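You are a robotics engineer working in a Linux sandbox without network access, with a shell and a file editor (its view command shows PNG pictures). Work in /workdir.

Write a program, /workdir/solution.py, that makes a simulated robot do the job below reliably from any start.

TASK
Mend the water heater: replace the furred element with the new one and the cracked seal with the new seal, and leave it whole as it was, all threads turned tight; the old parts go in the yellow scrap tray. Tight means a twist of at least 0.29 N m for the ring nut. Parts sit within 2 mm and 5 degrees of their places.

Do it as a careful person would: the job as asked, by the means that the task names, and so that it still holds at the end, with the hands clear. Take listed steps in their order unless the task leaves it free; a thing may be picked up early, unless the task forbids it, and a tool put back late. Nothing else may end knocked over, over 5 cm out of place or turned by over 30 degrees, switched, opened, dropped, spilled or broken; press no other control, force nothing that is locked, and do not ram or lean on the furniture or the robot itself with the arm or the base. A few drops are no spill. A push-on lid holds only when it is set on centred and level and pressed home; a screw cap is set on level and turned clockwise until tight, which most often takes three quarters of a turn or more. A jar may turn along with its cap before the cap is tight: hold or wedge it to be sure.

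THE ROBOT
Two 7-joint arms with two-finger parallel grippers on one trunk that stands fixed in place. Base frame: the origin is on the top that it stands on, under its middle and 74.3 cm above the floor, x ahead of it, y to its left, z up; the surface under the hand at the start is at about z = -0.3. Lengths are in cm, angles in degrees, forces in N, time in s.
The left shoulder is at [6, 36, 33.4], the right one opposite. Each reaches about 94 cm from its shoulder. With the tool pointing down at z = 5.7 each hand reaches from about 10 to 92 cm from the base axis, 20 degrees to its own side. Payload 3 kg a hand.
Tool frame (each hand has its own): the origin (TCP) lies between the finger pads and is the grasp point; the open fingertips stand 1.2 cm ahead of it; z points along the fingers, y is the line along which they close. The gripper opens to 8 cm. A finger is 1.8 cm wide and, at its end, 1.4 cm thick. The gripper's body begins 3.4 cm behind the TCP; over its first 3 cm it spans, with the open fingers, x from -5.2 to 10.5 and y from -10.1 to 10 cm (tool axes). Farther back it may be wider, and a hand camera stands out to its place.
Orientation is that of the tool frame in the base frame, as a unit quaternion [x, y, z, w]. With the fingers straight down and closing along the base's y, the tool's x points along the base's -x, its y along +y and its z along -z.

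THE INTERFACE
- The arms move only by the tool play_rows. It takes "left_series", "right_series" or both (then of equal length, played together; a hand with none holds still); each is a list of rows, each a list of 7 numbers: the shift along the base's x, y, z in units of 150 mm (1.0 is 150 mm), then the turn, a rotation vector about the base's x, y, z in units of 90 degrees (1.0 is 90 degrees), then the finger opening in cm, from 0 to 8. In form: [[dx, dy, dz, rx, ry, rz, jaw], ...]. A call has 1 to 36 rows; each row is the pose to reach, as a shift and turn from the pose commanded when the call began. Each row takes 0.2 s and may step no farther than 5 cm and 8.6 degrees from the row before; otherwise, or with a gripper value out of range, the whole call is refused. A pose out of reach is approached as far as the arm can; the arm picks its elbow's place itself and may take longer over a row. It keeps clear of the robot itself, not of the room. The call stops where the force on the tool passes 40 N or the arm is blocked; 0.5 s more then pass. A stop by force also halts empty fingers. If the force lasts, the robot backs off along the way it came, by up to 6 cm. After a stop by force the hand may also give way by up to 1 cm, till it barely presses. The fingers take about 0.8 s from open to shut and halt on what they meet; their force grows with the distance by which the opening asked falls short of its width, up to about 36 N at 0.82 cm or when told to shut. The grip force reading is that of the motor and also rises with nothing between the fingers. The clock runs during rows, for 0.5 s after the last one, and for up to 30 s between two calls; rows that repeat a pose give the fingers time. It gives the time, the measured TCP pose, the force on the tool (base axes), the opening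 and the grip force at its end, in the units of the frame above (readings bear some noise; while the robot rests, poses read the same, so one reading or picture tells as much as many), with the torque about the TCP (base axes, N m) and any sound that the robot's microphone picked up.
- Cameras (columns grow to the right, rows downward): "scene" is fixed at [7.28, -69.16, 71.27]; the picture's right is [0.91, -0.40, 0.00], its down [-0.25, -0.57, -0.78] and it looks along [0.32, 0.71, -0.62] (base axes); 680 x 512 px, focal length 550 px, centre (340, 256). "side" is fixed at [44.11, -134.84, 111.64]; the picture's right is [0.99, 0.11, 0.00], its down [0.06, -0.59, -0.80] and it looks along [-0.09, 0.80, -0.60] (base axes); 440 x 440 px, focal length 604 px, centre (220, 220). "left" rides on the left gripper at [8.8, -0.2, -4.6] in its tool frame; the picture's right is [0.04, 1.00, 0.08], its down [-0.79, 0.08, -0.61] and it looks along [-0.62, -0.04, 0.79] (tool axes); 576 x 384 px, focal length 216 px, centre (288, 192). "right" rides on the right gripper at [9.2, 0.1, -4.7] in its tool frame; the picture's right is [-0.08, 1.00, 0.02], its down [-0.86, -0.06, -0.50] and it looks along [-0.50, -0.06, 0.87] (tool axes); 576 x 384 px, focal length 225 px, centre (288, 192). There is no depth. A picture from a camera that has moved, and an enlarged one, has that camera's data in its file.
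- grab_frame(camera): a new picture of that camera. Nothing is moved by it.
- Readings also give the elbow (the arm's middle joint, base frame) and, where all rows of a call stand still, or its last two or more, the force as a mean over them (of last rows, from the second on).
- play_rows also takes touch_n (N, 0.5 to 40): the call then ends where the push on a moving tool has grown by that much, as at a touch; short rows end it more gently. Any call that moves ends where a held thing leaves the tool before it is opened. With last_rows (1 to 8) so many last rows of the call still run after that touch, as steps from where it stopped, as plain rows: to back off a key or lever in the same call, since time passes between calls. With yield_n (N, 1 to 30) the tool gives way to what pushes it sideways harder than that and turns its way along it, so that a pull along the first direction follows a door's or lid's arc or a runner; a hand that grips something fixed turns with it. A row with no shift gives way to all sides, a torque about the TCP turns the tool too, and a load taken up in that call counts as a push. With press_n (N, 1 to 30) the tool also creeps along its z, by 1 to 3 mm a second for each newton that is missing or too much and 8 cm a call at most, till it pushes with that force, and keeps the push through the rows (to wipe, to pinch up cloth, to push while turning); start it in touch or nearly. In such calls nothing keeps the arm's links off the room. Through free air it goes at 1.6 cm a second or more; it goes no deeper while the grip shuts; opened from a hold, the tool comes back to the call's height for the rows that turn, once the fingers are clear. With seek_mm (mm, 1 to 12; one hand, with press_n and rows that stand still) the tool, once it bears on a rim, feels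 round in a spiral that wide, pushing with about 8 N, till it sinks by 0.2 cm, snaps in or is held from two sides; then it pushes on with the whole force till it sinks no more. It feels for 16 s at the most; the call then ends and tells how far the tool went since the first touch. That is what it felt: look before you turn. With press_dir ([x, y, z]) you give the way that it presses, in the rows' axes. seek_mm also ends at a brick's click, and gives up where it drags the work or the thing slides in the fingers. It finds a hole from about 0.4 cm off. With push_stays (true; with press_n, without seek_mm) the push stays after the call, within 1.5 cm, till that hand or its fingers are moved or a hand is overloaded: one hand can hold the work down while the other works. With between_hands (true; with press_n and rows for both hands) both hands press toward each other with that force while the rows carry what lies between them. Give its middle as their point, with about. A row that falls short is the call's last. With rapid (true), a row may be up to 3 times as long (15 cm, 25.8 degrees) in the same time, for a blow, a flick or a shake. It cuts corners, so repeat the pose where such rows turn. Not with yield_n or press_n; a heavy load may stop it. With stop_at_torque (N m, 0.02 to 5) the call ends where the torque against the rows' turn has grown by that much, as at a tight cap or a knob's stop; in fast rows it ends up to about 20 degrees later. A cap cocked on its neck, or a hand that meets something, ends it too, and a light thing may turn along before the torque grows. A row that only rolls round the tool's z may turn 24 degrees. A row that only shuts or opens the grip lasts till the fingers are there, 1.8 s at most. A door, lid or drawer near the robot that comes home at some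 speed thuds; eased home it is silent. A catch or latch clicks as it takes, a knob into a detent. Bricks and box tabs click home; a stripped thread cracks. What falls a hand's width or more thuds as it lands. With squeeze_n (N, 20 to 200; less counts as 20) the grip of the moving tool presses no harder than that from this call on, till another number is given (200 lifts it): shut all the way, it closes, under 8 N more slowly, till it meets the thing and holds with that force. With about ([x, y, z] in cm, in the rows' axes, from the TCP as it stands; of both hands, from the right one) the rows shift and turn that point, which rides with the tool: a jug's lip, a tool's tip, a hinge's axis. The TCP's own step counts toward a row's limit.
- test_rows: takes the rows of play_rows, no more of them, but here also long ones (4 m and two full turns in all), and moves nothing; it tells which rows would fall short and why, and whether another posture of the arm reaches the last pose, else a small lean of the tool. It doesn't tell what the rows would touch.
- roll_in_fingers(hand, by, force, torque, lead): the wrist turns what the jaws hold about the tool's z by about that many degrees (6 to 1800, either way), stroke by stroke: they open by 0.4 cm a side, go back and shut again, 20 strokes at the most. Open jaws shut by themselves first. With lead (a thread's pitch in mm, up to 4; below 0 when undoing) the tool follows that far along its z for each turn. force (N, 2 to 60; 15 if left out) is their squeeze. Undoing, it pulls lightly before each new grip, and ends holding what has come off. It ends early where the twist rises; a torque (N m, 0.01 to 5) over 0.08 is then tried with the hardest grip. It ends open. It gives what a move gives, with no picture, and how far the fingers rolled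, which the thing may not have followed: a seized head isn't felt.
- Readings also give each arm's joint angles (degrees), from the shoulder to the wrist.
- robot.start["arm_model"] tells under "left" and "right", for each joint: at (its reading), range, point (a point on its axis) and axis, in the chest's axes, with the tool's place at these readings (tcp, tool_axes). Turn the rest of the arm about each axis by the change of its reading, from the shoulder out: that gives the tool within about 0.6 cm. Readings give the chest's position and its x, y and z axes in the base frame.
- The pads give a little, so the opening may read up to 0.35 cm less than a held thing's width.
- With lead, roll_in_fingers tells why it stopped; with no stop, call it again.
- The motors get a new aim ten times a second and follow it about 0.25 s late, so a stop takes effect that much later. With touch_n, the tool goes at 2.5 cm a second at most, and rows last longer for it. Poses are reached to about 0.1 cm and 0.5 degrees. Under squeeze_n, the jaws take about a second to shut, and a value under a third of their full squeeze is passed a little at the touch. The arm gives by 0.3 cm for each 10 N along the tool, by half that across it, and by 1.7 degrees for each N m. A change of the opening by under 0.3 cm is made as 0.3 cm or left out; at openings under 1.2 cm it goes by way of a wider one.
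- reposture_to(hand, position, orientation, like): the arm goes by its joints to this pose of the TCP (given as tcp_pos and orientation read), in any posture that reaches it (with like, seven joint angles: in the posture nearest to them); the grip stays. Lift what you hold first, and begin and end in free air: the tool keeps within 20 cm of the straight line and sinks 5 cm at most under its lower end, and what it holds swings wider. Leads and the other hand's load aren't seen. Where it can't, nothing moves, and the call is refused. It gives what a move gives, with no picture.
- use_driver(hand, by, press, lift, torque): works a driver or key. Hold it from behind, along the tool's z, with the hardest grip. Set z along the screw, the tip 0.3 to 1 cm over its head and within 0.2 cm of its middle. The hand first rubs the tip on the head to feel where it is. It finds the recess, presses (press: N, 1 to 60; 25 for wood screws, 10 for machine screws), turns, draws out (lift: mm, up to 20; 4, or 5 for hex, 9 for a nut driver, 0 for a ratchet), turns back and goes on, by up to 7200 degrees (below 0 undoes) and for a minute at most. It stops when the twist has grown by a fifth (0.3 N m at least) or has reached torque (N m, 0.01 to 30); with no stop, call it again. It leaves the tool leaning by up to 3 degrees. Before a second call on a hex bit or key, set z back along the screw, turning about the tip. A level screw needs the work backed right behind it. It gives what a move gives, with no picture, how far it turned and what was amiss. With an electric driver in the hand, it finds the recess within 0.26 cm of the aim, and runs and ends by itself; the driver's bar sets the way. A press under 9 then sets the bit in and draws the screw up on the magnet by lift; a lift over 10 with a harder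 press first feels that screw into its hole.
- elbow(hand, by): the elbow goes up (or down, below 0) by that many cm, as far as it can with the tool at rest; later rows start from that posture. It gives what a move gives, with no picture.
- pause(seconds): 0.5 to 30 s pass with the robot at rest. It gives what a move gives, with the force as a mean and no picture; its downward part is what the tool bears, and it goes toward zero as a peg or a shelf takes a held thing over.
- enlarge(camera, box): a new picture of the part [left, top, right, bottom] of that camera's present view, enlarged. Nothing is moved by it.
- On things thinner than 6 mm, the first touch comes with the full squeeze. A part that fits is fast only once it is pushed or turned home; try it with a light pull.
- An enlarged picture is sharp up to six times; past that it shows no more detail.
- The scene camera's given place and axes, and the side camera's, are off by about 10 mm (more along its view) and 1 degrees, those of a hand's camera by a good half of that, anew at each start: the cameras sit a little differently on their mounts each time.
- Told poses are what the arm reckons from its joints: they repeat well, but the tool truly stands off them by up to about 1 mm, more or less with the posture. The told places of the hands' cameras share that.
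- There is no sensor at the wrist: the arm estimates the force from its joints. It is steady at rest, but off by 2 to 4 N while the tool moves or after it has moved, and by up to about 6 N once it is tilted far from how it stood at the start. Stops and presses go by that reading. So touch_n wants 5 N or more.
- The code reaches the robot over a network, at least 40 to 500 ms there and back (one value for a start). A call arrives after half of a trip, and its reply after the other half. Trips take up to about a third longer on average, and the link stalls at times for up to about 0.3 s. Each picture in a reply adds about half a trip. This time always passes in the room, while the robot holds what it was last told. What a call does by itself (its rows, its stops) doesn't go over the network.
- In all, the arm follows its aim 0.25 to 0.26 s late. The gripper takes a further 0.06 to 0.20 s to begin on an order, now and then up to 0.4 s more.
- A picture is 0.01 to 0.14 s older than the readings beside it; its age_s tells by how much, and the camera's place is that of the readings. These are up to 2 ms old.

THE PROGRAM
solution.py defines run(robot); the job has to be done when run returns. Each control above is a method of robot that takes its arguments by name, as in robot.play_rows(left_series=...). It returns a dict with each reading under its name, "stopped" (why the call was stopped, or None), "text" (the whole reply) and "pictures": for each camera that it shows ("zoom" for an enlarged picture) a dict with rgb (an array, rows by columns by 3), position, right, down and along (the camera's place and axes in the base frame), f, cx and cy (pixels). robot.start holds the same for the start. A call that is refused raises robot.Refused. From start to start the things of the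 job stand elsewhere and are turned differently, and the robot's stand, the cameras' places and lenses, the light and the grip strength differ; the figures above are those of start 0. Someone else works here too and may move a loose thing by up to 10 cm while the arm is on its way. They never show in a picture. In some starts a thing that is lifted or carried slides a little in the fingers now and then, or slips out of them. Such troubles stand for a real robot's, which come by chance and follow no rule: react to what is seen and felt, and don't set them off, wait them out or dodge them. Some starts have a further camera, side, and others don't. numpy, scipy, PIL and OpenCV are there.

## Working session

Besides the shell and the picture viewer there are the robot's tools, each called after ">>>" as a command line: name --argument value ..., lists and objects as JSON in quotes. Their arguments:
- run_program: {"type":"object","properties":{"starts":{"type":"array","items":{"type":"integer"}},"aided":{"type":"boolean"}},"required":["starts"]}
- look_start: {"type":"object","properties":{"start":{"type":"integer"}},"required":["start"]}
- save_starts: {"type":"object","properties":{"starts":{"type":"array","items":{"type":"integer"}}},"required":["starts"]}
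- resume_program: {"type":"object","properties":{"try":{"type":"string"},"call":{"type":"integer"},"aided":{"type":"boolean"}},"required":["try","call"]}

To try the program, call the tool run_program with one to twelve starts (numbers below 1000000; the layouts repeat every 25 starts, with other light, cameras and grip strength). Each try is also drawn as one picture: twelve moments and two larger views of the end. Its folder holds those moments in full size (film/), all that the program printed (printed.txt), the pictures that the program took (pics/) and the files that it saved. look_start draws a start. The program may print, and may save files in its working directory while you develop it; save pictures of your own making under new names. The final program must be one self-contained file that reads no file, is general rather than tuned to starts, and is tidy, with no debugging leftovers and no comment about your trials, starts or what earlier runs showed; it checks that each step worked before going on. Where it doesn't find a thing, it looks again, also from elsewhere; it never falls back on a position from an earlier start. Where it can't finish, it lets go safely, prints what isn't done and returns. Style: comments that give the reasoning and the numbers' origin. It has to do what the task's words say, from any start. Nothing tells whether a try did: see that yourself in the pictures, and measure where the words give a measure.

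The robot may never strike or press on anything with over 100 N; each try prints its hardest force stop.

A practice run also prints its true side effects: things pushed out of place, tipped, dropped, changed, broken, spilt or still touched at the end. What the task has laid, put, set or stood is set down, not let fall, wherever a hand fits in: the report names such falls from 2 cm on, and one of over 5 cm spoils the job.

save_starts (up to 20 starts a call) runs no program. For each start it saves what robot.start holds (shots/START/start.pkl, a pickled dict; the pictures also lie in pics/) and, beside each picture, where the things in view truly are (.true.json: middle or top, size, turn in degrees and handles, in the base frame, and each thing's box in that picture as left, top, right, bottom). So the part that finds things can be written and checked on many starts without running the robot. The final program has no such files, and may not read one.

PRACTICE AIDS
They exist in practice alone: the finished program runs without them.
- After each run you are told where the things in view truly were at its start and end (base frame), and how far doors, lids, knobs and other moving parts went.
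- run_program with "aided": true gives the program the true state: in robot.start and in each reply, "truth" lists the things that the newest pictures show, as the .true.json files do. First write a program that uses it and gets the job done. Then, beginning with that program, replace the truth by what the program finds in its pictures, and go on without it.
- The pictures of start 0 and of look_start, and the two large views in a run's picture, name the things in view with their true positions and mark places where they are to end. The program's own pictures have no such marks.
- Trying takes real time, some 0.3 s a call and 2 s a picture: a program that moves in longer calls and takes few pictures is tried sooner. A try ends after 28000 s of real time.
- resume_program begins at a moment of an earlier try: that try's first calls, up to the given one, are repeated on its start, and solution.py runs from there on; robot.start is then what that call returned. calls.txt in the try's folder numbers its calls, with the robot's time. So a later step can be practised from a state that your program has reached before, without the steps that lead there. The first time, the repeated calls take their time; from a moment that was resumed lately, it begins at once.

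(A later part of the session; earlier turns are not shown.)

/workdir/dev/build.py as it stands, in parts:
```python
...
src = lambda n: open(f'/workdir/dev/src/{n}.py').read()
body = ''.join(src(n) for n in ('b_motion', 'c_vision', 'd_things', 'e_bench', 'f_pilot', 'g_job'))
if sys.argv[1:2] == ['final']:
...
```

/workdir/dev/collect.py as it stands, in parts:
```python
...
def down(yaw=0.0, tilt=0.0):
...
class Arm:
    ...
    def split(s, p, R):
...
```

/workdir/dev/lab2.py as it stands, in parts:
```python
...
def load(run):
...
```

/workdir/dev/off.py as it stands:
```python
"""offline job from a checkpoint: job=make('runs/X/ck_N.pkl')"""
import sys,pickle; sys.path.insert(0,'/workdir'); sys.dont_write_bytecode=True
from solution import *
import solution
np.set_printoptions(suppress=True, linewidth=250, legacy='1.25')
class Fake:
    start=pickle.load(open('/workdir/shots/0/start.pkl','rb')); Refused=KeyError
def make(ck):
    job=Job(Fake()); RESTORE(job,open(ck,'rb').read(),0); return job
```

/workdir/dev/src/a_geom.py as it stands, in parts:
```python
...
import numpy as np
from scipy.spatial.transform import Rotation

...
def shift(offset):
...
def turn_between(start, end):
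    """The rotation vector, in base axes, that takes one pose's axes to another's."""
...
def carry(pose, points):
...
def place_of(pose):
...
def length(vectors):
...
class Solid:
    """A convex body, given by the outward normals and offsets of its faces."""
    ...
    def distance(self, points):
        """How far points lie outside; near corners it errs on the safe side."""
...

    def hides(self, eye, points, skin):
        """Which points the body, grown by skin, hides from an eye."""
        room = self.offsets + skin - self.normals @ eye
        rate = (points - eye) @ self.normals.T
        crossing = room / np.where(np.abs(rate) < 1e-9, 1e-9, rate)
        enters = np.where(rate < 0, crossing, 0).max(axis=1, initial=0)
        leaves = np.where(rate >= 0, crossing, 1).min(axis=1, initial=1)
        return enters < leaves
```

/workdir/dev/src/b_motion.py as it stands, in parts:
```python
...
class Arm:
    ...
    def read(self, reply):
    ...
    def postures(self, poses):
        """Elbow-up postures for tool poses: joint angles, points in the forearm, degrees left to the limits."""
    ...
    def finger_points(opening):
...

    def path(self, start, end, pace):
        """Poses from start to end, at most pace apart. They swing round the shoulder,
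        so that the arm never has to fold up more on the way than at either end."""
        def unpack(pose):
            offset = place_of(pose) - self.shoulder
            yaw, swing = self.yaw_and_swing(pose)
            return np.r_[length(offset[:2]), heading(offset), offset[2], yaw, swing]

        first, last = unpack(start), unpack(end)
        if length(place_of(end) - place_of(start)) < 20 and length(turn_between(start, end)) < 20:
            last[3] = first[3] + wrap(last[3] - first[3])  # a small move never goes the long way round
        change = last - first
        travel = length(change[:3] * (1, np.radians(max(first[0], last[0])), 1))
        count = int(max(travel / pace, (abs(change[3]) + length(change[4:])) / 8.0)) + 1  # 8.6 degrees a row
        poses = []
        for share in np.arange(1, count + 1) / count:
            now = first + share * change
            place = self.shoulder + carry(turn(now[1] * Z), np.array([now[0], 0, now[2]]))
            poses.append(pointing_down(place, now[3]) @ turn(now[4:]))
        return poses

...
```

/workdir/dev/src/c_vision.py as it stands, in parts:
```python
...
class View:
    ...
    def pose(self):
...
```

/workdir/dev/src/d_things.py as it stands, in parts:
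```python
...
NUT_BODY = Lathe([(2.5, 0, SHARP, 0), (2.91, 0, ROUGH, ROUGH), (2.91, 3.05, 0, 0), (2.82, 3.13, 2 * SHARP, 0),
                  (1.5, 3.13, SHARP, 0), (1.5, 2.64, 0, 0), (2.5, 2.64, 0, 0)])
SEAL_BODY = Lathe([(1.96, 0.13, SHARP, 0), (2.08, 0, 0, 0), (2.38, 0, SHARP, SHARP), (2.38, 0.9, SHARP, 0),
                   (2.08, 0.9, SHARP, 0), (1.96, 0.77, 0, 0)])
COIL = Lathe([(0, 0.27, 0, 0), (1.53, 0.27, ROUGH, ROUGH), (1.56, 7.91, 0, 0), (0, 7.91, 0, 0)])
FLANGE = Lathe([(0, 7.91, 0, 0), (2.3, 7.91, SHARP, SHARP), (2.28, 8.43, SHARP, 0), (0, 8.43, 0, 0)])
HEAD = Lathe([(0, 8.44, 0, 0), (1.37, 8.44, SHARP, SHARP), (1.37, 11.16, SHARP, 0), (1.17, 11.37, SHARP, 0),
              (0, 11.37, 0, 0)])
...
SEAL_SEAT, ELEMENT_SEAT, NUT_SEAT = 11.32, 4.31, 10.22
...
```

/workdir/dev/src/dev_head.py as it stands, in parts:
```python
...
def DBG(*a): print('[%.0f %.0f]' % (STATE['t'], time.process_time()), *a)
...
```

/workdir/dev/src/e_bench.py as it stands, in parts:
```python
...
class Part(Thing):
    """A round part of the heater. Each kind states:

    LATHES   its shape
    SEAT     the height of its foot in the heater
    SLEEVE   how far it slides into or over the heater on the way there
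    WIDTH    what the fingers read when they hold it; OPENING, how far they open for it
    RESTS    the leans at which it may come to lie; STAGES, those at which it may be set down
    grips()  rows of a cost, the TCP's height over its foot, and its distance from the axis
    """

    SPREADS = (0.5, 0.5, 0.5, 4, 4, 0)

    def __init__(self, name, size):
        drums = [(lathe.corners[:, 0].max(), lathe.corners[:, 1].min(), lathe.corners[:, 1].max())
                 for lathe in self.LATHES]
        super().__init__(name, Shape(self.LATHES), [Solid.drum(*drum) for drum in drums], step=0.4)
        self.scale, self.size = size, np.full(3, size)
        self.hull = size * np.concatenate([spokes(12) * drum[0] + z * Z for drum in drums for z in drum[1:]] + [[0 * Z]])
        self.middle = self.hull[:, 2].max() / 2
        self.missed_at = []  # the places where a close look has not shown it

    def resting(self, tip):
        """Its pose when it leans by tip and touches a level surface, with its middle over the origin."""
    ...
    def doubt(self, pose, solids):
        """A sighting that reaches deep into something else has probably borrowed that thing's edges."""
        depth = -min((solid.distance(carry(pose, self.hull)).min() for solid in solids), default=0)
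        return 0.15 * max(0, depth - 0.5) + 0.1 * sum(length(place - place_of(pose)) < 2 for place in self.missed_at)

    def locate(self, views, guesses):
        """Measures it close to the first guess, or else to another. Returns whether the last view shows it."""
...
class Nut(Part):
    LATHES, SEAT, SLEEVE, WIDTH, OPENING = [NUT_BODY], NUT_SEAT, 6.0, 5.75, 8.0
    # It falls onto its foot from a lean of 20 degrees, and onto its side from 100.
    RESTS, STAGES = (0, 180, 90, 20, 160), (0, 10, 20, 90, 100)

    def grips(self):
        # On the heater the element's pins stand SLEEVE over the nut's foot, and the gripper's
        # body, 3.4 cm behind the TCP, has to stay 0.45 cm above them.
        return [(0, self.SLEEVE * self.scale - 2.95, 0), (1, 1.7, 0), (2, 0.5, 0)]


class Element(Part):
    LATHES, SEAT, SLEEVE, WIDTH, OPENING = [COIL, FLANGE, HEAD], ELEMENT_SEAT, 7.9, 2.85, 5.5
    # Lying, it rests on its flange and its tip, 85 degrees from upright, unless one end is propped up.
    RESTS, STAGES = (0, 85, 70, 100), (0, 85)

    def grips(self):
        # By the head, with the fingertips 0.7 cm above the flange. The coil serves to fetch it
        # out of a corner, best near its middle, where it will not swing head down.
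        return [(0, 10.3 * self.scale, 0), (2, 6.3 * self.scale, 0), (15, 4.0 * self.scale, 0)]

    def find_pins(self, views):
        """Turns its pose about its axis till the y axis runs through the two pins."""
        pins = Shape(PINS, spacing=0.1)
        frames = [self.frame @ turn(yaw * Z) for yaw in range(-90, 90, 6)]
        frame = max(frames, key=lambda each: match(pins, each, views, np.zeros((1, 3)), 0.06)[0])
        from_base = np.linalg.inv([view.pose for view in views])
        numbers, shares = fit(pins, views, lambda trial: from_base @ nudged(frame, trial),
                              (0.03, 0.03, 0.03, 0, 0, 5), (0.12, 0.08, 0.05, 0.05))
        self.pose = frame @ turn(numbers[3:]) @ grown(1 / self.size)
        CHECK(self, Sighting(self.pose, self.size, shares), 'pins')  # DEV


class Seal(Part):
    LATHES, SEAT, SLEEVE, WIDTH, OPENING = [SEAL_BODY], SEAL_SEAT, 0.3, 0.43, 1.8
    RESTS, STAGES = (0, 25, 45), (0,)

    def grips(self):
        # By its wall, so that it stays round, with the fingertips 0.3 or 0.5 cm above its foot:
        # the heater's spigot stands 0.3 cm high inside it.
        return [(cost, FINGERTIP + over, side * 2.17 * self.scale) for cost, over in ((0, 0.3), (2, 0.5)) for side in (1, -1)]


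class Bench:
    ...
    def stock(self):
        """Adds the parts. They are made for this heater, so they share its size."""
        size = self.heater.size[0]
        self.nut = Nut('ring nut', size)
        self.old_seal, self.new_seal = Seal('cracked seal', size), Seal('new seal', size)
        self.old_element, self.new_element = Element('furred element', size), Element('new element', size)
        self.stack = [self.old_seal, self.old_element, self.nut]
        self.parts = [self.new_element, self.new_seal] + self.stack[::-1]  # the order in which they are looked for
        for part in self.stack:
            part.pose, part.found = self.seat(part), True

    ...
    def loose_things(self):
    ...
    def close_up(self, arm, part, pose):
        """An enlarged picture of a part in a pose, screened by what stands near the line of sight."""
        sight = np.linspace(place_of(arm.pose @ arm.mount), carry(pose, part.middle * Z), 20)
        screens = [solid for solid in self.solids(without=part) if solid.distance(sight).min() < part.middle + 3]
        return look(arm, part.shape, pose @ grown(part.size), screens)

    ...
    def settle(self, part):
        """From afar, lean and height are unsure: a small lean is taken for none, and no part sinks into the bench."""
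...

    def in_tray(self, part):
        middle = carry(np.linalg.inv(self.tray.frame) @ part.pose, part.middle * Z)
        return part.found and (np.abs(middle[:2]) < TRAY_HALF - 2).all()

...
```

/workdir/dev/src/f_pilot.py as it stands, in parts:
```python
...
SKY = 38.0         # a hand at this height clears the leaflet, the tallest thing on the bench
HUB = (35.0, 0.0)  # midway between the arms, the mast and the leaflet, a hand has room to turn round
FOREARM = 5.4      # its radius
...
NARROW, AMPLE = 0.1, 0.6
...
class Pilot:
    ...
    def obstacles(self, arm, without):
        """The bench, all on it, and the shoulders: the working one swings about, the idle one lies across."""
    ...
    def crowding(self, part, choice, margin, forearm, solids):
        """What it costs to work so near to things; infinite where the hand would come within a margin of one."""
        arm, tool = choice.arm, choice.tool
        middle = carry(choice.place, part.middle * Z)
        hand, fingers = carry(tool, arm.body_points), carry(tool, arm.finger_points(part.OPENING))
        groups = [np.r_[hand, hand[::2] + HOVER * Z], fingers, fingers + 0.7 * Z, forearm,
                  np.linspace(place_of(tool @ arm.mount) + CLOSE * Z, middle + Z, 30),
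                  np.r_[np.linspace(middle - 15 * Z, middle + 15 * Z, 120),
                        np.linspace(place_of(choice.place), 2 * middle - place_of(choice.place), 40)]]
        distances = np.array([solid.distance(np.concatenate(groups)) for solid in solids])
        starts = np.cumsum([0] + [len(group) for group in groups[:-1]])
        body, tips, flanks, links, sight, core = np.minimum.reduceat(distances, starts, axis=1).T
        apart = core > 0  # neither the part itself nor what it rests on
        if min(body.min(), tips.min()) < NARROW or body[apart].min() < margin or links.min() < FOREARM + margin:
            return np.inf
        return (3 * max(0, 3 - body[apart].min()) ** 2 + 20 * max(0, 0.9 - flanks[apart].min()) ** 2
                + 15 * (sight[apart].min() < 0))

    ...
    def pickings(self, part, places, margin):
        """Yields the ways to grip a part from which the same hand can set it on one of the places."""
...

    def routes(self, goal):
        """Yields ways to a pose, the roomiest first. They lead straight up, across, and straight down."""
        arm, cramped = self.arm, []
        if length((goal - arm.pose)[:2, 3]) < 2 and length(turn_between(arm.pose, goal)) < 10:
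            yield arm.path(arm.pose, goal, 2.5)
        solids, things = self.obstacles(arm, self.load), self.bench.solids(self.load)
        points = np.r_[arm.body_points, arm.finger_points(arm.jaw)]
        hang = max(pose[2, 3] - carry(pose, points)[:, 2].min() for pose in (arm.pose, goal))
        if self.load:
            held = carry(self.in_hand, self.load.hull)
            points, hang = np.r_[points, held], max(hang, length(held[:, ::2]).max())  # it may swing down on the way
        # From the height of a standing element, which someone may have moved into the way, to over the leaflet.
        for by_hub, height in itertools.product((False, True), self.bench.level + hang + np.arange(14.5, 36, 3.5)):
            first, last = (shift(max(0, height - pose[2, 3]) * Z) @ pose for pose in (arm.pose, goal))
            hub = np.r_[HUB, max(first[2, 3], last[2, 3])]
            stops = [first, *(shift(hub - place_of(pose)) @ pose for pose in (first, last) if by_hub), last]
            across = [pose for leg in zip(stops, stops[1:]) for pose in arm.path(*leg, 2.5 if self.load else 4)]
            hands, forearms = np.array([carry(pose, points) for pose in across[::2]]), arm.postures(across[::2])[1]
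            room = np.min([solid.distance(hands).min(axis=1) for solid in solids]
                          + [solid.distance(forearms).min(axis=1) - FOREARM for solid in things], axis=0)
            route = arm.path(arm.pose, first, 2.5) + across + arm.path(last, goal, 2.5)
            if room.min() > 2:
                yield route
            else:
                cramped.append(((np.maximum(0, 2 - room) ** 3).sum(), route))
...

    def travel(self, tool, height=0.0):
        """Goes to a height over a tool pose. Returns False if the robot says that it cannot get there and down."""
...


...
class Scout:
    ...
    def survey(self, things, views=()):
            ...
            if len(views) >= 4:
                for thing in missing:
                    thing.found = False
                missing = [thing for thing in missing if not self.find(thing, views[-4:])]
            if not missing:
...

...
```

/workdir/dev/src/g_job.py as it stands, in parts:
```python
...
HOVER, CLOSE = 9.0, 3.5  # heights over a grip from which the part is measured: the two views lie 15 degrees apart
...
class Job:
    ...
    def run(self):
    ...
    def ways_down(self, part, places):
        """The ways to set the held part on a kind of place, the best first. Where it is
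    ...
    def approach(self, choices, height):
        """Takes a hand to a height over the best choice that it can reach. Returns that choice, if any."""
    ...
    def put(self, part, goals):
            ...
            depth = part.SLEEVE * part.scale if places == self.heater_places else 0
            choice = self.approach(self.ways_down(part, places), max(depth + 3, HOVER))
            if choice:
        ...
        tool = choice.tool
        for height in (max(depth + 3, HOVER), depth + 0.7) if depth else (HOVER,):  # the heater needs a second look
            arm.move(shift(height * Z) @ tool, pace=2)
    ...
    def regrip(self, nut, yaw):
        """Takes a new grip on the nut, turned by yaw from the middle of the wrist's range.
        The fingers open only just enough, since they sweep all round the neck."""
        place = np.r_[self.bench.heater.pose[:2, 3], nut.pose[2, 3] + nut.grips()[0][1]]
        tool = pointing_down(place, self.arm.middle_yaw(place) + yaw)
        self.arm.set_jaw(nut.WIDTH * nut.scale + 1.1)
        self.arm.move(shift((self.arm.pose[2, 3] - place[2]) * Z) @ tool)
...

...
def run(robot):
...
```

>>> run_program --starts '[150,152,154,161,162,164]' --aided true

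```text
start 150: the program ran to its end; ended at 673 s after 343 calls; force stops 0; side effects: wj ht old element was dropped, not set down; picture: runs/066_start150/film.png
truly, at the start (base frame, cm): new seal middle [21.3, -27.7, 0.1], turned -154.0 degrees; new element middle [24.3, -16.7, 5.7], turned 133.0 degrees; ring nut middle [34.1, 2.6, 11.6], turned -91.0 degrees; furred element middle [34.1, 2.6, 10.1], turned -91.0 degrees; yellow scrap tray top [28.9, 22.1, 0.1], turned -80.0 degrees; leaflet middle [57.1, 29.3, 13.2], turned -84.0 degrees; element stand middle [44.1, -21.8, 4.2], turned -4.0 degrees
truly, at the end (base frame, cm): new seal middle [21.3, -27.7, 0.1], turned -154.0 degrees; new element middle [24.3, -16.7, 5.7], turned 133.0 degrees; ring nut middle [18.9, -0.6, 1.3], turned 126.0 degrees; furred element middle [33.3, 18.7, 1.8], turned 110.0 degrees; cracked seal middle [34.1, 2.6, 11.6], turned -91.0 degrees; yellow scrap tray top [28.4, 28.9, 0.1], turned -55.0 degrees
Trying again to put the furred element in the tray: no hand can get at the furred element.
Trying again to put the furred element in the tray: no hand can get at the furred element.
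Trying again to put the furred element in the tray: no hand can get at the furred element.
Trying again to put the furred element in the tray: no hand can get at the furred element.
Trying again to put the furred element in the tray: no hand can get at the furred element.
Trying again to put the furred element in the tray: no hand can get at the furred element.
Trying again to put the furred element in the tray: no hand can get at the furred element.
Stopped: no attempt to put the furred element in the tray worked. Not done: put the furred element in the tray; put the cracked seal in the tray; fit 
[673 254] end elbow (37.51, 353.0) press None

start 152: the program ran to its end; ended at 650 s after 298 calls; force stops 0; side effects: none; picture: runs/066_start152/film.png
truly, at the start (base frame, cm): new seal middle [26.9, -3.0, -0.1], turned -38.0 degrees; new element middle [17.7, 1.5, 5.5], turned -35.0 degrees; ring nut middle [33.7, 8.7, 11.5], turned -89.0 degrees; furred element middle [33.7, 8.7, 10.0], turned -89.0 degrees; yellow scrap tray top [25.8, 29.3, -0.2], turned -85.0 degrees; leaflet middle [55.4, 34.5, 12.3], turned -89.0 degrees; yellow scrap tray middle [25.8, 29.3, 1.0], turned -85.0 degrees; element stand middle [35.1, -18.3, 4.0], turned -52.0 degrees
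truly, at the end (base frame, cm): new seal middle [26.9, -3.0, -0.1], turned -38.0 degrees; new element middle [17.7, 1.5, 5.5], turned -35.0 degrees; ring nut middle [54.7, -15.3, 1.0], turned -9.0 degrees; furred element middle [28.5, 18.4, 1.5], turned -73.0 degrees; cracked seal middle [33.7, 8.7, 11.5], turned -89.0 degrees; yellow scrap tray top [25.7, 29.4, -0.2], turned -83.0 degrees
Trying again to put the furred element in the tray: the fingers shut to 4.23 cm, which is not the furred element.
Trying again to put the furred element in the tray: no hand can get at the furred element.
Trying again to put the furred element in the tray: no hand can get at the furred element.
Trying again to put the furred element in the tray: no hand can get at the furred element.
Trying again to put the furred element in the tray: no hand can get at the furred element.
Trying again to put the furred element in the tray: no hand can get at the furred element.
Trying again to put the furred element in the tray: no hand can get at the furred element.
Stopped: no attempt to put the furred element in the tray worked. Not done: put the furred element in the tray; put the cracked seal in the tray; fit 
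[650 105] end elbow (35.12, 7.9) press None

start 154: the program ran to its end; ended at 580 s after 251 calls; force stops 0; side effects: none; picture: runs/066_start154/film.png
truly, at the start (base frame, cm): new seal middle [20.8, 4.9, 0.2], turned -166.0 degrees; new element middle [32.0, -28.8, 6.0], turned -151.0 degrees; ring nut middle [33.2, 2.8, 12.2], turned -95.0 degrees; furred element middle [33.2, 2.8, 10.6], turned -95.0 degrees; yellow scrap tray top [35.7, 22.7, 0.1], turned -96.0 degrees; leaflet middle [63.7, 34.0, 14.1], turned -95.0 degrees; element stand middle [34.6, -12.2, 4.4], turned -111.0 degrees; yellow scrap tray middle [35.7, 22.7, 1.2], turned -96.0 degrees
truly, at the end (base frame, cm): new seal middle [20.8, 4.9, 0.2], turned -166.0 degrees; new element middle [32.0, -28.8, 6.0], turned -151.0 degrees; ring nut middle [27.8, -25.7, 2.8], turned 157.0 degrees; furred element middle [33.2, 2.8, 10.6], turned -95.0 degrees; cracked seal middle [33.2, 2.8, 12.3], turned -95.0 degrees; yellow scrap tray top [35.7, 22.7, 0.1], turned -96.0 degrees
Trying again to take the ring nut off: no hand can get at the ring nut.
Trying again to take the ring nut off: no hand can get at the ring nut.
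Trying again to take the ring nut off: no hand can get at the ring nut.
Trying again to take the ring nut off: no hand can get at the ring nut.
Trying again to take the ring nut off: no hand can get at the ring nut.
Trying again to take the ring nut off: no hand can get at the ring nut.
Trying again to take the ring nut off: no hand can get at the ring nut.
Stopped: no attempt to take the ring nut off worked. Not done: take the ring nut off; put the furred element in the tray; put the cracked seal in the 
[580 75] end elbow (37.13, 304.5) press None

start 161: the program ran to its end; ended at 1081 s after 555 calls; force stops 0; side effects: none; picture: runs/066_start161/film.png
truly, at the start (base frame, cm): new seal middle [26.2, -10.3, -0.5], turned -141.0 degrees; new element middle [29.2, -28.7, 4.8], turned 52.0 degrees; ring nut middle [36.6, -5.3, 10.5], turned -94.0 degrees; furred element middle [36.6, -5.3, 9.0], turned -94.0 degrees; yellow scrap tray top [31.1, 18.0, -0.5], turned -97.0 degrees; leaflet middle [61.7, 23.6, 12.0], turned -84.0 degrees; element stand middle [49.8, -12.4, 3.4], turned -137.0 degrees; yellow scrap tray middle [31.1, 18.0, 0.7], turned -97.0 degrees
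truly, at the end (base frame, cm): new seal middle [36.7, -5.3, 10.5], turned -75.0 degrees; new element middle [11.0, -26.6, 1.1], turned -148.0 degrees; ring nut middle [45.7, -29.4, 0.6], turned -158.0 degrees; furred element middle [26.4, 16.3, 1.5], turned -171.0 degrees; cracked seal middle [35.1, 18.0, -0.1], turned 77.0 degrees; yellow scrap tray top [32.3, 18.1, -0.5], turned -95.0 degrees; element stand middle [49.8, -12.4, 3.4], turned -137.0 degrees
Trying again to put the cracked seal in the tray: no hand can get at the cracked seal.
Trying again to put the cracked seal in the tray: the cracked seal lies otherwise than the grip was chosen for.
Trying again to fit the new element: the fingers shut to 3.4 cm, which is not the new element.
Trying again to fit the new element: the fingers shut to 3.4 cm, which is not the new element.
Trying again to fit the new element: the fingers shut to 3.44 cm, which is not the new element.
Trying again to fit the new element: no hand can get at the new element.
Trying again to fit the new element: no hand can get at the new element.
Trying again to fit the new element: no hand can get at the new element.
Trying again to fit the new element: no hand can get at the new element.
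Stopped: no attempt to fit the new element worked. Not done: fit the new element; screw the ring nut on tight; see that the old parts are still in the
[1081 161] end elbow (37.01, 665.0) press None

start 162: the program ran to its end; ended at 665 s after 311 calls; force stops 0; side effects: none; picture: runs/066_start162/film.png
truly, at the start (base frame, cm): new seal middle [32.3, -26.8, 0.2], turned 15.0 degrees; new element middle [25.8, -14.3, 5.4], turned -24.0 degrees; ring nut middle [33.6, -1.5, 11.0], turned -91.0 degrees; furred element middle [33.6, -1.5, 9.6], turned -91.0 degrees; yellow scrap tray top [34.5, 16.4, 0.2], turned -85.0 degrees; leaflet middle [57.4, 18.6, 13.9], turned -91.0 degrees; element stand middle [48.4, -12.1, 4.0], turned -144.0 degrees; yellow scrap tray middle [34.5, 16.4, 1.4], turned -85.0 degrees
truly, at the end (base frame, cm): new seal middle [32.3, -26.8, 0.2], turned 15.0 degrees; new element middle [25.8, -14.3, 5.4], turned -24.0 degrees; ring nut middle [35.5, -6.2, 9.5], turned -82.0 degrees; furred element middle [33.5, -1.5, 9.6], turned -92.0 degrees; cracked seal middle [33.6, -1.5, 11.1], turned -91.0 degrees; yellow scrap tray top [34.5, 16.4, 0.2], turned -85.0 degrees; yellow scrap tray middle [34.5, 16.4, 1.4], turned -85.0 degrees; leaflet middle [57.4, 18.6, 13.9], turned -91.0 degrees
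Trying again to take the ring nut off: no hand can get at the ring nut.
Trying again to take the ring nut off: no hand can get at the ring nut.
Trying again to take the ring nut off: the ring nut is not where it was.
Trying again to take the ring nut off: no hand can get at the ring nut.
Trying again to take the ring nut off: no hand can get at the ring nut.
Trying again to take the ring nut off: no hand can get at the ring nut.
Trying again to take the ring nut off: the ring nut is not where it was.
Stopped: no attempt to take the ring nut off worked. Not done: take the ring nut off; put the furred element in the tray; put the cracked seal in the 
[665 139] end elbow (37.7, 45.0) press None

start 164: the program ran to its end; ended at 613 s after 286 calls; force stops 0; side effects: none; picture: runs/066_start164/film.png
truly, at the start (base frame, cm): new seal middle [31.1, -23.4, 0.4], turned -143.0 degrees; new element middle [48.7, -11.5, 6.0], turned -179.0 degrees; ring nut middle [35.0, -7.0, 12.0], turned -95.0 degrees; furred element middle [35.0, -7.0, 10.5], turned -95.0 degrees; yellow scrap tray top [35.3, 17.0, 0.3], turned -90.0 degrees; leaflet middle [60.7, 22.6, 14.2], turned -97.0 degrees; yellow scrap tray middle [35.3, 17.0, 1.4], turned -90.0 degrees; element stand middle [42.1, -32.0, 4.5], turned -75.0 degrees
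truly, at the end (base frame, cm): new seal middle [31.1, -23.4, 0.4], turned -143.0 degrees; new element middle [48.7, -11.5, 6.0], turned -179.0 degrees; ring nut middle [38.8, -3.4, 4.8], turned -89.0 degrees; furred element middle [34.9, -7.0, 10.5], turned -95.0 degrees; yellow scrap tray top [35.3, 17.0, 0.3], turned -90.0 degrees; leaflet middle [60.7, 22.6, 14.2], turned -97.0 degrees; yellow scrap tray middle [35.3, 17.0, 1.4], turned -90.0 degrees
Trying again to take the ring nut off: the ring nut is not where it was.
Trying again to take the ring nut off: the ring nut is not where it was.
Trying again to take the ring nut off: a pose was out of reach.
Trying again to take the ring nut off: a pose was out of reach.
Trying again to take the ring nut off: no hand can get at the ring nut.
Trying again to take the ring nut off: the ring nut is not where it was.
Trying again to take the ring nut off: the ring nut is not where it was.
Stopped: no attempt to take the ring nut off worked. Not done: take the ring nut off; put the furred element in the tray; put the cracked seal in the 
[613 156] end elbow (37.1, 310.1) press None
```

```bash
cd /workdir; cat > dev/ends.py <<'E'
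"""ends.py run... -> /tmp/m.png with the two end views of each"""
import sys; from PIL import Image
runs=sys.argv[1:]; W=800; H=250; cols=2 if len(runs)>1 else 1
out=Image.new('RGB',(W*cols,H*((len(runs)+cols-1)//cols)))
for i,r in enumerate(runs): out.paste(Image.open(f'/workdir/runs/{r}/film.png').crop((0,600,1280,1000)).resize((W,H),Image.LANCZOS),(i%cols*W,i//cols*H))
out.save('/tmp/m.png')
E
rm -f /tmp/m.png; python3 dev/ends.py 066_start150 066_start152 066_start154 066_start161 066_start162 066_start164; for d in runs/066*; do echo $d; grep -h INJECTED $d/log.txt | cut -c17-100; done
```

```text
runs/066_start150
take the ring nut off: INJECTED drop at [55. -7. 19.].
put the furred element in the tray: INJECTED drop at [35. 16. 28.].
runs/066_start152
take the ring nut off: INJECTED drop at [47. -3. 20.].
put the furred element in the tray: INJECTED drop at [32. 28. 24.].
runs/066_start154
take the ring nut off: INJECTED drop at [42. -6. 22.].
runs/066_start161
take the ring nut off: INJECTED drop at [ 45. -23.  19.].
put the furred element in the tray: INJECTED drop at [38. 10. 24.].
put the cracked seal in the tray: INJECTED drop at [34.  6. 17.].
fit the new seal: INJECTED drop at [31. -6. 19.].
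fit the new element: INJECTED drop at [ 36. -12.  24.].
runs/066_start162
take the ring nut off: INJECTED drop at [39. -7. 21.].
runs/066_start164
take the ring nut off: INJECTED drop at [42. -8. 22.].
```

View /tmp/m.png

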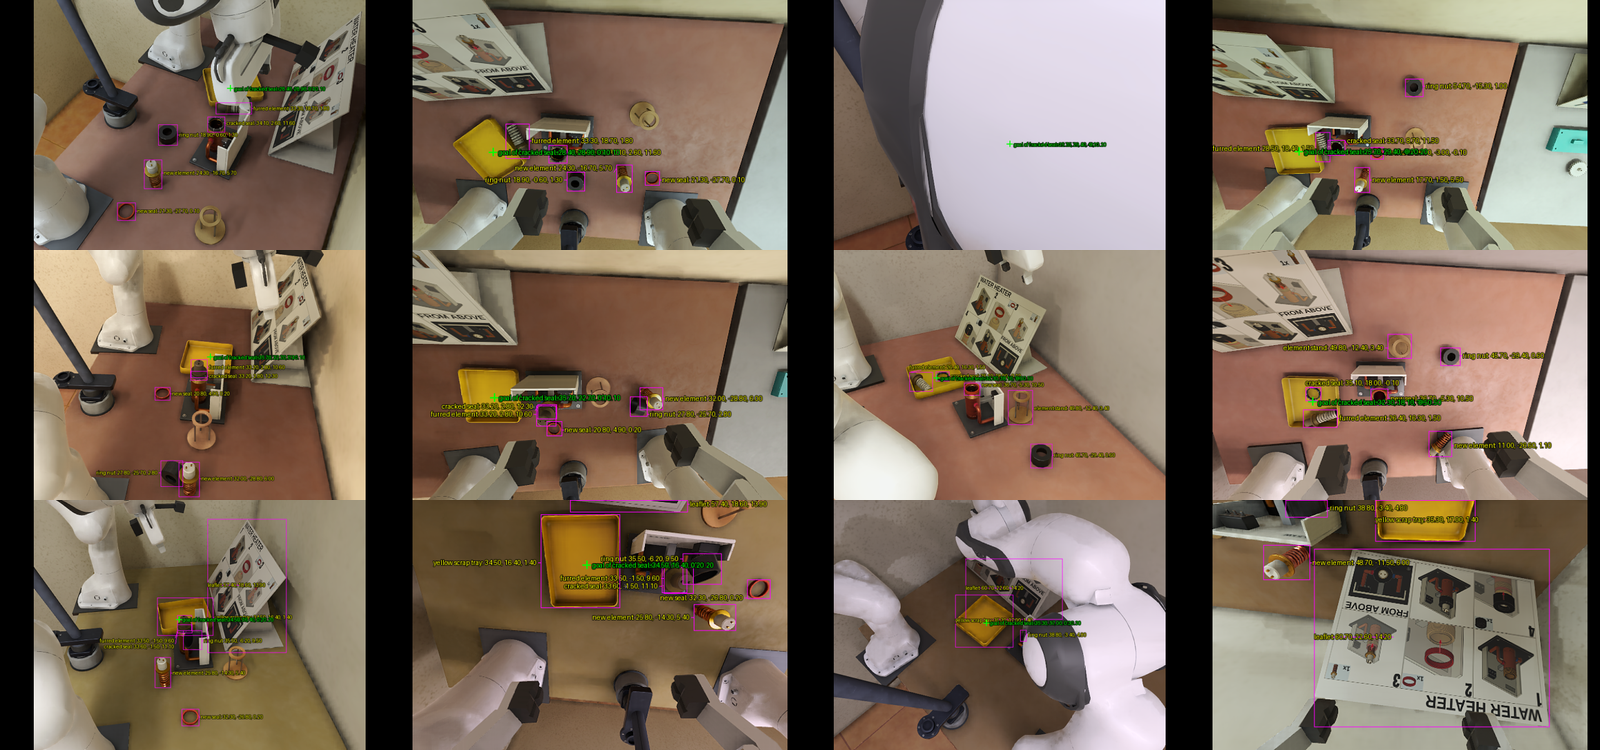

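```bash
cd /workdir; L(){ grep -v "^\[[0-9 ]*\]       [rl] " runs/$1/log.txt | awk "/$2/{f=1} f" | grep -v "survey\|straighten\|  find\|==" | cut -c1-175 | head -$3; echo; }; L 066_start150 "INJECTED drop at .35" 7; L 066_start152 "INJECTED drop at .32" 11; L 066_start154 INJECTED 4; L 066_start161 "INJECTED drop at .34" 8;  L 066_start161 "INJECTED drop at . 36" 22
```

```text
Trying again to put the furred element in the tray: INJECTED drop at [35. 16. 28.].
[428 186]   saw#41 scrap tray  [28.53 28.84 -0.33] lean 0.0 yaw 35.2 s 0.977 [1. 1. 1. 1.] ERR [ 0.13 -0.06 -0.43] tilt None dyaw 0.2
[428 189]   saw#42 furred element  [38.64 21.16  1.16] lean 84.8 yaw -156.1 s 1.010 [0.88 0.82 0.89 0.86 0.95] ERR [ 0.17  0.03 -0.12] tilt 85 dyaw 3.9
Trying again to put the furred element in the tray: no hand can get at the furred element.
[467 199]   saw#47 furred element  [38.6  21.17  1.12] lean 84.7 yaw -156.1 s 1.010 [0.75 0.84 0.81 0.84 0.96] ERR [ 0.13  0.04 -0.15] tilt 85 dyaw 3.9
Trying again to put the furred element in the tray: no hand can get at the furred element.
[505 209]   saw#52 furred element  [38.6  21.18  1.1 ] lean 84.5 yaw -156.1 s 1.010 [0.75 0.78 0.85 0.86 0.95] ERR [ 0.13  0.02 -0.14] tilt 85 dyaw 3.9

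Trying again to put the furred element in the tray: INJECTED drop at [32. 28. 24.].
[376 38]   saw#36 furred element  [34.25 20.19  1.08] lean 83.9 yaw -168.0 s 1.025 [0.79 0.82 0.83 0.87 0.93] ERR [0.1  0.15 0.1 ] tilt 85 dyaw -7.0
[391 44]   go right [28.  18.8  1.8] [192.0, array([-0., 24.,  0.])] cost 41.6 [  6.5   0.  -60. ]
[394 44]   saw#37 furred element  [34.29 20.14  0.82] lean 84.3 yaw -168.0 s 1.025 [0.95] ERR [ 0.13  0.07 -0.2 ] tilt 85 dyaw -7.0
[396 44]   saw#38 furred element  [34.42 20.18  1.08] lean 84.7 yaw -168.0 s 1.025 [0.93 0.95] ERR [0.26 0.11 0.02] tilt 85 dyaw -7.0
[399 44]    lower True 0.02
Trying again to put the furred element in the tray: the fingers shut to 4.23 cm, which is not the furred element.
Trying again to put the furred element in the tray: no hand can get at the furred element.
[455 56]   saw#44 furred element  [34.28 19.87  0.99] lean 84.2 yaw -167.9 s 1.025 [0.82 0.86 0.88 0.87 0.95] ERR [0.13 0.19 0.08] tilt 85 dyaw -4.9
Trying again to put the furred element in the tray: no hand can get at the furred element.
[502 68]   saw#49 furred element  [34.33 19.79  1.08] lean 84.6 yaw -168.0 s 1.025 [0.82 0.91 0.88 0.87 0.93] ERR [0.16 0.16 0.12] tilt 85 dyaw -5.0

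Trying again to take the ring nut off: INJECTED drop at [42. -6. 22.].
[284 30]   saw#22 ring nut  [ 28.43 -24.08   2.83] lean 89.5 yaw -110.9 s 1.068 [0.93 0.83 0.8  0.89 0.9 ] ERR [-0.02  0.07  0.04] tilt 90 dyaw 2.1
Trying again to take the ring nut off: no hand can get at the ring nut.
[338 36]   saw#27 ring nut  [ 28.48 -24.11   2.9 ] lean 89.5 yaw -110.7 s 1.068 [0.94 0.84 0.8  0.88 0.86] ERR [0.03 0.05 0.12] tilt 90 dyaw 2.3

Trying again to put the cracked seal in the tray: INJECTED drop at [34.  6. 17.].
[406 43]   saw#46 cracked seal  [36.11  6.79 -0.53] lean 24.6 yaw 12.0 s 0.967 [0.73 0.72 0.76 0.71 0.77] ERR [0.4  0.49 0.36] tilt 0 dyaw -69.0
Trying again to put the cracked seal in the tray: no hand can get at the cracked seal.
[444 53]   saw#51 cracked seal  [36.01  6.4  -1.21] lean 10.9 yaw -167.4 s 0.967 [0.74 0.69 0.73 0.68 0.8 ] ERR [ 0.04  0.07 -0.28] tilt 0 dyaw -68.4
[471 70]   go right [33.7  6.4  0.8] [268.0, array([-10.,   5.,   0.])] cost 15.0 [ 1.7 -2.1  0. ]
[474 70]   saw#52 cracked seal  [35.94  6.16 -1.04] lean 2.3 yaw -167.1 s 0.967 [0.81] ERR [ 0.02 -0.15 -0.1 ] tilt 0 dyaw -68.1
Trying again to put the cracked seal in the tray: the cracked seal lies otherwise than the grip was chosen for.
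[515 81]   go right [33.8  6.2  0.6] [268.0, array([-2.,  1., -0.])] cost 21.4 [ 1.7 -2.1  0. ]

Trying again to fit the new element: INJECTED drop at [ 36. -12.  24.].
[777 124]   saw#90 new element  [26.21 10.7   1.08] lean 84.6 yaw 96.4 s 0.967 [0.89 0.9  0.9  0.71 0.93] ERR [14.15 42.67  0.5 ] tilt 85 dyaw -25.6
[802 125]   go right [24.3 20.4  2. ] [101.0, array([ 0., -5.,  0.])] cost 1.8 [ 10.   0. -90.]
[804 125]   saw#91 new element  [26.17 10.74  0.97] lean 85.1 yaw 95.8 s 0.967 [0.98] ERR [14.03 42.7   0.34] tilt 85 dyaw -26.2
[806 126]   saw#92 new element  [26.16 10.76  0.95] lean 85.3 yaw 95.6 s 0.967 [0.99 0.95] ERR [14.02 42.72  0.3 ] tilt 85 dyaw -26.4
[809 126]    lower False 0.08
Trying again to fit the new element: the fingers shut to 3.4 cm, which is not the new element.
[846 127]   saw#97 cracked seal  [34.26 17.91 -0.4 ] lean 1.1 yaw 0.0 s 0.967 [0.82 0.73 0.78 0.86 0.92] ERR [ 0.15 -0.09  0.14] tilt 0 dyaw 14.0
[853 128]   go right [24.1 20.5  1.8] [102.0, array([ 0., -5.,  0.])] cost 7.6 [ 10.   0. -90.]
[856 128]   saw#98 new element  [26.64 10.78  0.89] lean 85.0 yaw 96.0 s 0.967 [0.93] ERR [14.45 42.72  0.27] tilt 85 dyaw -26.0
[858 129]   saw#99 new element  [26.63 10.76  0.9 ] lean 84.9 yaw 96.1 s 0.967 [0.93 0.94] ERR [14.47 42.72  0.29] tilt 85 dyaw -25.9
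[861 129]    lower False -0.06
Trying again to fit the new element: the fingers shut to 3.4 cm, which is not the new element.
[898 129]   saw#104 cracked seal  [34.67 17.99 -0.36] lean 1.5 yaw 0.0 s 0.967 [0.82 0.78 0.73 0.84 0.92] ERR [ 0.16 -0.1   0.17] tilt 0 dyaw 13.0
[905 131]   go right [24.5 20.5  1.8] [282.0, array([ 0., 15.,  0.])] cost 12.8 [ 10.   0. 100.]
[907 131]   saw#105 new element  [27.17 10.75  0.99] lean 85.4 yaw 95.4 s 0.967 [0.9] ERR [14.93 42.69  0.33] tilt 85 dyaw -26.6
[910 132]   saw#106 new element  [27.18 10.74  0.99] lean 85.6 yaw 95.1 s 0.967 [0.89 0.7 ] ERR [14.94 42.68  0.31] tilt 85 dyaw -26.9
[914 132]    lower False -0.0
Trying again to fit the new element: the fingers shut to 3.44 cm, which is not the new element.
[954 136]   saw#111 new element  [27.79 10.71  1.08] lean 84.9 yaw 96.4 s 0.967 [0.81 0.93 0.81 0.81 0.94] ERR [15.56 42.65  0.48] tilt 85 dyaw -25.6
[954 137]   saw#112 cracked seal  [35.18 17.98 -0.39] lean 1.1 yaw 0.0 s 0.967 [0.85 0.78 0.71 0.84 0.91] ERR [ 0.07 -0.01  0.15] tilt 0 dyaw 13.0
Trying again to fit the new element: no hand can get at the new element.
```

```bash
cd /workdir
cat > /tmp/e.py <<'E'
import sys; sys.path.insert(0,'dev'); from ed import sub
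sub('a_geom','''from scipy.spatial''','''from scipy.sparse.csgraph import dijkstra
from scipy.spatial''')
sub('a_geom','''    def hides(self, eye, points, skin):''','''    def rise_over(self, points, margin):
        """How far points have to rise to pass over it by a margin; far below zero for those beside it."""
        faces = self.normals[:, 2] > -0.01
        depths = self.offsets[faces] + margin - points @ self.normals[faces].T
        return (depths / np.maximum(self.normals[faces, 2], 1e-6)).min(axis=-1)

    def hides(self, eye, points, skin):''')
sub('e_bench','''    WIDTH    what the fingers read when they hold it; OPENING, how far they open for it''','''    WIDTH    what the fingers read when they hold it''')
sub('e_bench','''WIDTH, OPENING = [NUT_BODY], NUT_SEAT, 6.0, 5.75, 8.0''','''WIDTH = [NUT_BODY], NUT_SEAT, 6.0, 5.75''')
sub('e_bench','''WIDTH, OPENING = [COIL, FLANGE, HEAD], ELEMENT_SEAT, 7.9, 2.85, 5.5''','''WIDTH = [COIL, FLANGE, HEAD], ELEMENT_SEAT, 7.9, 2.9''')
sub('e_bench','''WIDTH, OPENING = [SEAL_BODY], SEAL_SEAT, 0.3, 0.43, 1.8''','''WIDTH = [SEAL_BODY], SEAL_SEAT, 0.3, 0.43''')
sub('e_bench','''        self.missed_at = []  #''','''        self.opening = self.WIDTH * size + 1.3  # three times the measuring error on each side
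        self.missed_at = []  #''')
sub('e_bench','''        depth = -min((solid.distance(carry(pose, self.hull)).min() for solid in solids), default=0)
        return 0.15 * max(0, depth - 0.5) + 0.1 * sum(''','''        depth = -min((solid.distance(carry(pose, self.hull)).min() for solid in solids), default=0)
        if self.twin and self.twin.found and length(carry(pose - self.twin.pose, self.middle * Z)) < 1.5:
            return 1.0
        return 0.15 * max(0, depth - 0.5) + 0.1 * sum(''')
sub('e_bench','''        self.missed_at = []  # the places where a close look has not shown it
''','''        self.missed_at = []  # the places where a close look has not shown it
        self.twin = None     # the other part of the same shape
''')
sub('e_bench','''        self.stack = [self.old_seal,''','''        for old, new in ((self.old_seal, self.new_seal), (self.old_element, self.new_element)):
            old.twin, new.twin = new, old
        self.stack = [self.old_seal,''')
sub('e_bench','''    def in_tray(self, part):''','''    def bare_track(self, start, end, shoulder):
        """The corners of a way across the bench that keeps off all that a falling part could lodge in or upset."""
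        grid = [(x, y) for x in range(12, 67, 3) for y in range(-42, 43, 3)]
        spots = np.c_[[start[:2], end[:2], *grid], np.full(len(grid) + 2, self.level)]
        solids = [solid for solid in self.solids() if solid.distance(start) > 0]
        # From 6 cm up, tall things count for more than flat ones. The tallest bar the way to the hand itself.
        risk = 1 + 20 * sum(np.exp(-np.maximum(0, solid.distance(spots + 6 * Z)) / 3) for solid in solids)
        risk += 5 * np.maximum(0, 14 - np.min([solid.distance(spots + 31 * Z) for solid in solids], axis=0))
        risk += 5 * np.maximum(0, 28 - length((spots - shoulder)[:, :2]))
        steps = length(spots[:, None] - spots) + 1e-3
        following = dijkstra(steps * (steps < 7) * (risk[:, None] + risk), indices=1, return_predecessors=True)[1]
        track = [0]
        while following[track[-1]] >= 0:
            track.append(following[track[-1]])
        return spots[track + [1], :2]

    def in_tray(self, part):''')
sub('e_bench','''def bare_track(self, start, end, shoulder):''','''def bare_track(self, part, start, end, shoulder):''')
sub('e_bench','''[solid for solid in self.solids() if solid.distance(start) > 0]''','''self.solids(without=part)''')
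s=open('dev/src/f_pilot.py').read(); i=s.index('    def routes(self, goal):'); j=s.index('    def travel(')
s=s[:i]+'''    def bulk(self):
        """Points all over the hand and its load, in the tool frame, and how low the load would hang if it swung."""
        held = carry(self.in_hand, self.load.hull) if self.load else np.zeros((1, 3))
        return np.r_[self.arm.body_points, self.arm.finger_points(self.arm.jaw), held], length(held[:, ::2]).max()

    def room(self, poses):
        """For each tool pose, how near the hand, its load or the forearm comes to anything."""
        points = self.bulk()[0]
        hands, forearms = np.array([carry(pose, points) for pose in poses]), self.arm.postures(poses)[1]
        return np.min([solid.distance(hands).min(axis=1) for solid in self.obstacles(self.arm, self.load)]
                      + [solid.distance(forearms).min(axis=1) - FOREARM for solid in self.bench.solids(self.load)], axis=0)

    def low_crossing(self, goal):
        """Poses that carry the load low over the bare bench, where it does least harm if it slips."""
        arm, bench = self.arm, self.bench
        track = bench.bare_track(self.load, place_of(arm.pose), place_of(goal), arm.shoulder)
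        marks = np.r_[0, np.cumsum(length(np.diff(track, axis=0)))]
        poses = np.array([arm.pose] + arm.path(arm.pose, goal, 2.5, least=int(marks[-1] / 2.5) + 1))
        for axis in (0, 1):
            poses[:, axis, 3] = np.interp(np.linspace(0, marks[-1], len(poses)), marks, track[:, axis])
        points, hang = self.bulk()
        hands = np.array([np.r_[carry(pose, points), [place_of(pose) - hang * Z]] for pose in poses])
        solids = [Solid([Z], [bench.level + 2])] + bench.solids(self.load)  # with the margin, it clears a tray anywhere
        heights = poses[:, 2, 3] + np.max([solid.rise_over(hands, 2.5).max(axis=1) for solid in solids], axis=0)
        rows_apart = np.abs(np.arange(len(poses))[:, None] - np.arange(len(poses)))
        poses[:, 2, 3] = (heights - 3 * np.maximum(0, rows_apart - 1)).max(axis=1)  # climb a row early, 3 cm a row
        return list(poses)

    def crossings(self, goal):
        """Yields the poses of ways from over the tool's place to over a goal, the lowest and shortest first."""
        arm, bench = self.arm, self.bench
        if self.load and all(thing.found for thing in bench.loose_things()):
            poses = self.low_crossing(goal)
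            if max(pose[2, 3] for pose in poses) < SKY:
                yield poses
        points, hang = self.bulk()
        hang = max(hang, *(pose[2, 3] - carry(pose, points)[:, 2].min() for pose in (arm.pose, goal)))
        # From the height of a standing element, which someone may have moved into the way, to over the leaflet.
        for by_hub, height in itertools.product((False, True), bench.level + hang + np.arange(14.5, 36, 3.5)):
            first, last = (shift(max(0, height - pose[2, 3]) * Z) @ pose for pose in (arm.pose, goal))
            hub = np.r_[HUB, max(first[2, 3], last[2, 3])]
            stops = [first, *(shift(hub - place_of(pose)) @ pose for pose in (first, last) if by_hub), last]
            yield [first] + [pose for leg in zip(stops, stops[1:]) for pose in arm.path(*leg, 2.5 if self.load else 4)]

    def routes(self, goal):
        """Yields ways to a pose: straight up, across, and straight down. The cramped ones come last."""
        arm, cramped = self.arm, []
        if length((goal - arm.pose)[:2, 3]) < 2 and length(turn_between(arm.pose, goal)) < 10:
            yield arm.path(arm.pose, goal, 2.5)
        for across in self.crossings(goal):
            route = arm.path(arm.pose, across[0], 2.5) + across[1:] + arm.path(across[-1], goal, 2.5)
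            lack = np.maximum(0, 2 - self.room(across[::2]))
            if lack.any():
                cramped.append(((lack ** 3).sum(), route))
            else:
                if self.load: DBG('   route', len(cramped), len(route), [np.round(place_of(p)).astype(int).tolist() for p in route[::len(route) // 7 + 1]])  # DEV
                yield route
        for cost, route in sorted(cramped, key=lambda entry: entry[0]): DBG('   cramped', round(cost, 1), [np.round(place_of(p)).astype(int).tolist() for p in route[::len(route) // 7 + 1]]); break  # DEV
        yield from (route for _, route in sorted(cramped, key=lambda entry: entry[0]))

'''+s[j:]
s=s.replace('part.OPENING','part.opening'); open('dev/src/f_pilot.py','w').write(s)
s=open('dev/src/g_job.py').read().replace('part.OPENING','part.opening').replace('nut.WIDTH * nut.scale + 1.1','nut.opening'); open('dev/src/g_job.py','w').write(s)
sub('g_job','''from the middle of the wrist's range.
        The fingers open only just enough, since they sweep all round the neck."""''','''from the middle of the wrist's range."""''')
sub('b_motion','''    def path(self, start, end, pace):''','''    def path(self, start, end, pace, least=1):''')
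sub('b_motion','''        count = int(max(travel / pace, (abs(change[3]) + length(change[4:])) / 8.0)) + 1  # 8.6 degrees a row''',
'''        turning = abs(change[3]) + length(change[4:])
        count = max(least, int(max(travel / pace, turning / 8.0)) + 1)  # a row may turn by 8.6 degrees''')
sub('g_job','''            choice = self.approach(self.ways_down(part, places), max(depth + 3, HOVER))''','''            heights = (depth + 3, depth + 0.7) if depth else (HOVER,)  # where it is measured: twice for the heater
            choice = self.approach(self.ways_down(part, places), heights[0])''')
sub('g_job','''        for height in (max(depth + 3, HOVER), depth + 0.7) if depth else (HOVER,):  # the heater needs a second look''','''        for height in heights:''')
sub('f_pilot','''                for thing in missing:
                    thing.found = False
''','''                missing.sort(key=lambda thing: not thing.found)  # a dropped part must not claim its twin's place
                for thing in missing:
                    thing.found = False
''')
E
python3 /tmp/e.py; python3 dev/build.py; cat > /tmp/t3.py <<'E'
import sys,time,glob; sys.path.insert(0,'dev')
from off import *
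import matplotlib
E
python3 /tmp/t3.py 2>&1 | tail -1
```

```text
1742 lines
ModuleNotFoundError: No module named 'matplotlib'
```

```bash
cd /workdir; cat > /tmp/t3.py <<'E'
import sys,time,glob; sys.path.insert(0,'dev')
from off import *
solution.DBG=lambda *a:None
ims=[]
for d in sorted(glob.glob('runs/058*'))[:12:1]:
    cks=sorted(glob.glob(d+'/ck_*.pkl'),key=lambda f:int(f.split('_')[-1][:-4]))
    job=make(cks[0]); b=job.bench; P=job.pilot; P.arms=P.arms[:1]+P.arms[1:]
    K=4; gx,gy=np.meshgrid(np.arange(72*K)[::-1]/K,np.arange(-48*K,48*K)[::-1]/K,indexing='ij'); pts=np.stack([gx,gy,0*gx],-1)
    H=np.max([s.rise_over(pts,0) for s in b.solids()],0); im=np.uint8(np.where(H<-5,255,np.clip(215-H*9,0,255)))[...,None].repeat(3,2).copy()
    out=[]
    for k,(part,pl) in enumerate([(b.nut,job.bench_places),(b.old_element,job.tray_places),(b.old_seal,job.tray_places),(b.new_seal,job.heater_places),(b.new_element,job.heater_places)]):
        if part not in b.stack: b.settle(part)
        c=next(P.pickings(part,pl(part),AMPLE),None)
        if not c: out.append('none'); continue
        P.arm=arm=c.arm; arm.jaw=0; P.load,P.in_hand=part,np.linalg.inv(c.tool)@part.pose
        arm.pose=shift((2+part.SLEEVE*part.scale*(part in b.stack))*Z)@c.tool
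        if part in b.stack: b.stack.remove(part)
        w=next(iter(job.ways_down(part,pl))); goal=shift((part.SLEEVE+3 if pl==job.heater_places else 9)*Z)@w.tool
        t=time.time(); ps=P.low_crossing(goal); r=P.room(ps[::2]); z=[p[2,3]-c.label[0] for p in ps]
        out.append('%s n%d z%.0f-%.0f room %.1f'%(arm.name[0],len(ps),min(z),max(z),r.min()))
        cv2.polylines(im,[np.int32([[(48-p[1,3])*K,(72-p[0,3])*K] for p in ps])+k-2],False,[(0,0,255),(0,160,0),(255,0,0),(255,0,255),(0,180,255)][k],1)
        part.pose=w.place; P.load=None
        if pl==job.heater_places: b.stack.append(part)
    print(d[-3:],out,'%.1fs'%(time.time()-t)); ims.append(im)
cv2.imwrite('/tmp/m.png',np.vstack([np.hstack(ims[i:i+4]) for i in range(0,12,4)]))
E
rm -f /tmp/m.png; python3 /tmp/t3.py 2>&1 | tail -14
```

```text
126 ['r n20 z6-20 room 2.5', 'r n12 z5-15 room 2.5', 'r n13 z9-16 room 2.5', 'l n19 z6-16 room 2.5', 'l n18 z4-15 room 2.4'] 0.1s
128 ['r n13 z5-18 room 2.5', 'r n16 z5-14 room 2.5', 'r n14 z8-15 room 2.5', 'r n23 z5-15 room 2.5', 'l n15 z4-14 room 2.5'] 0.1s
130 ['r n10 z5-20 room 3.7', 'r n13 z4-15 room 2.5', 'r n17 z5-16 room 2.5', 'r n11 z6-16 room 2.5', 'l n16 z4-15 room 2.5'] 0.1s
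Traceback (most recent call last):
  File "/tmp/t3.py", line 18, in <module>
    w=next(iter(job.ways_down(part,pl))); goal=shift((part.SLEEVE+3 if pl==job.heater_places else 9)*Z)@w.tool
StopIteration
```

View /tmp/m.png

```text
The path /tmp/m.png does not exist. Please provide a valid path.
```

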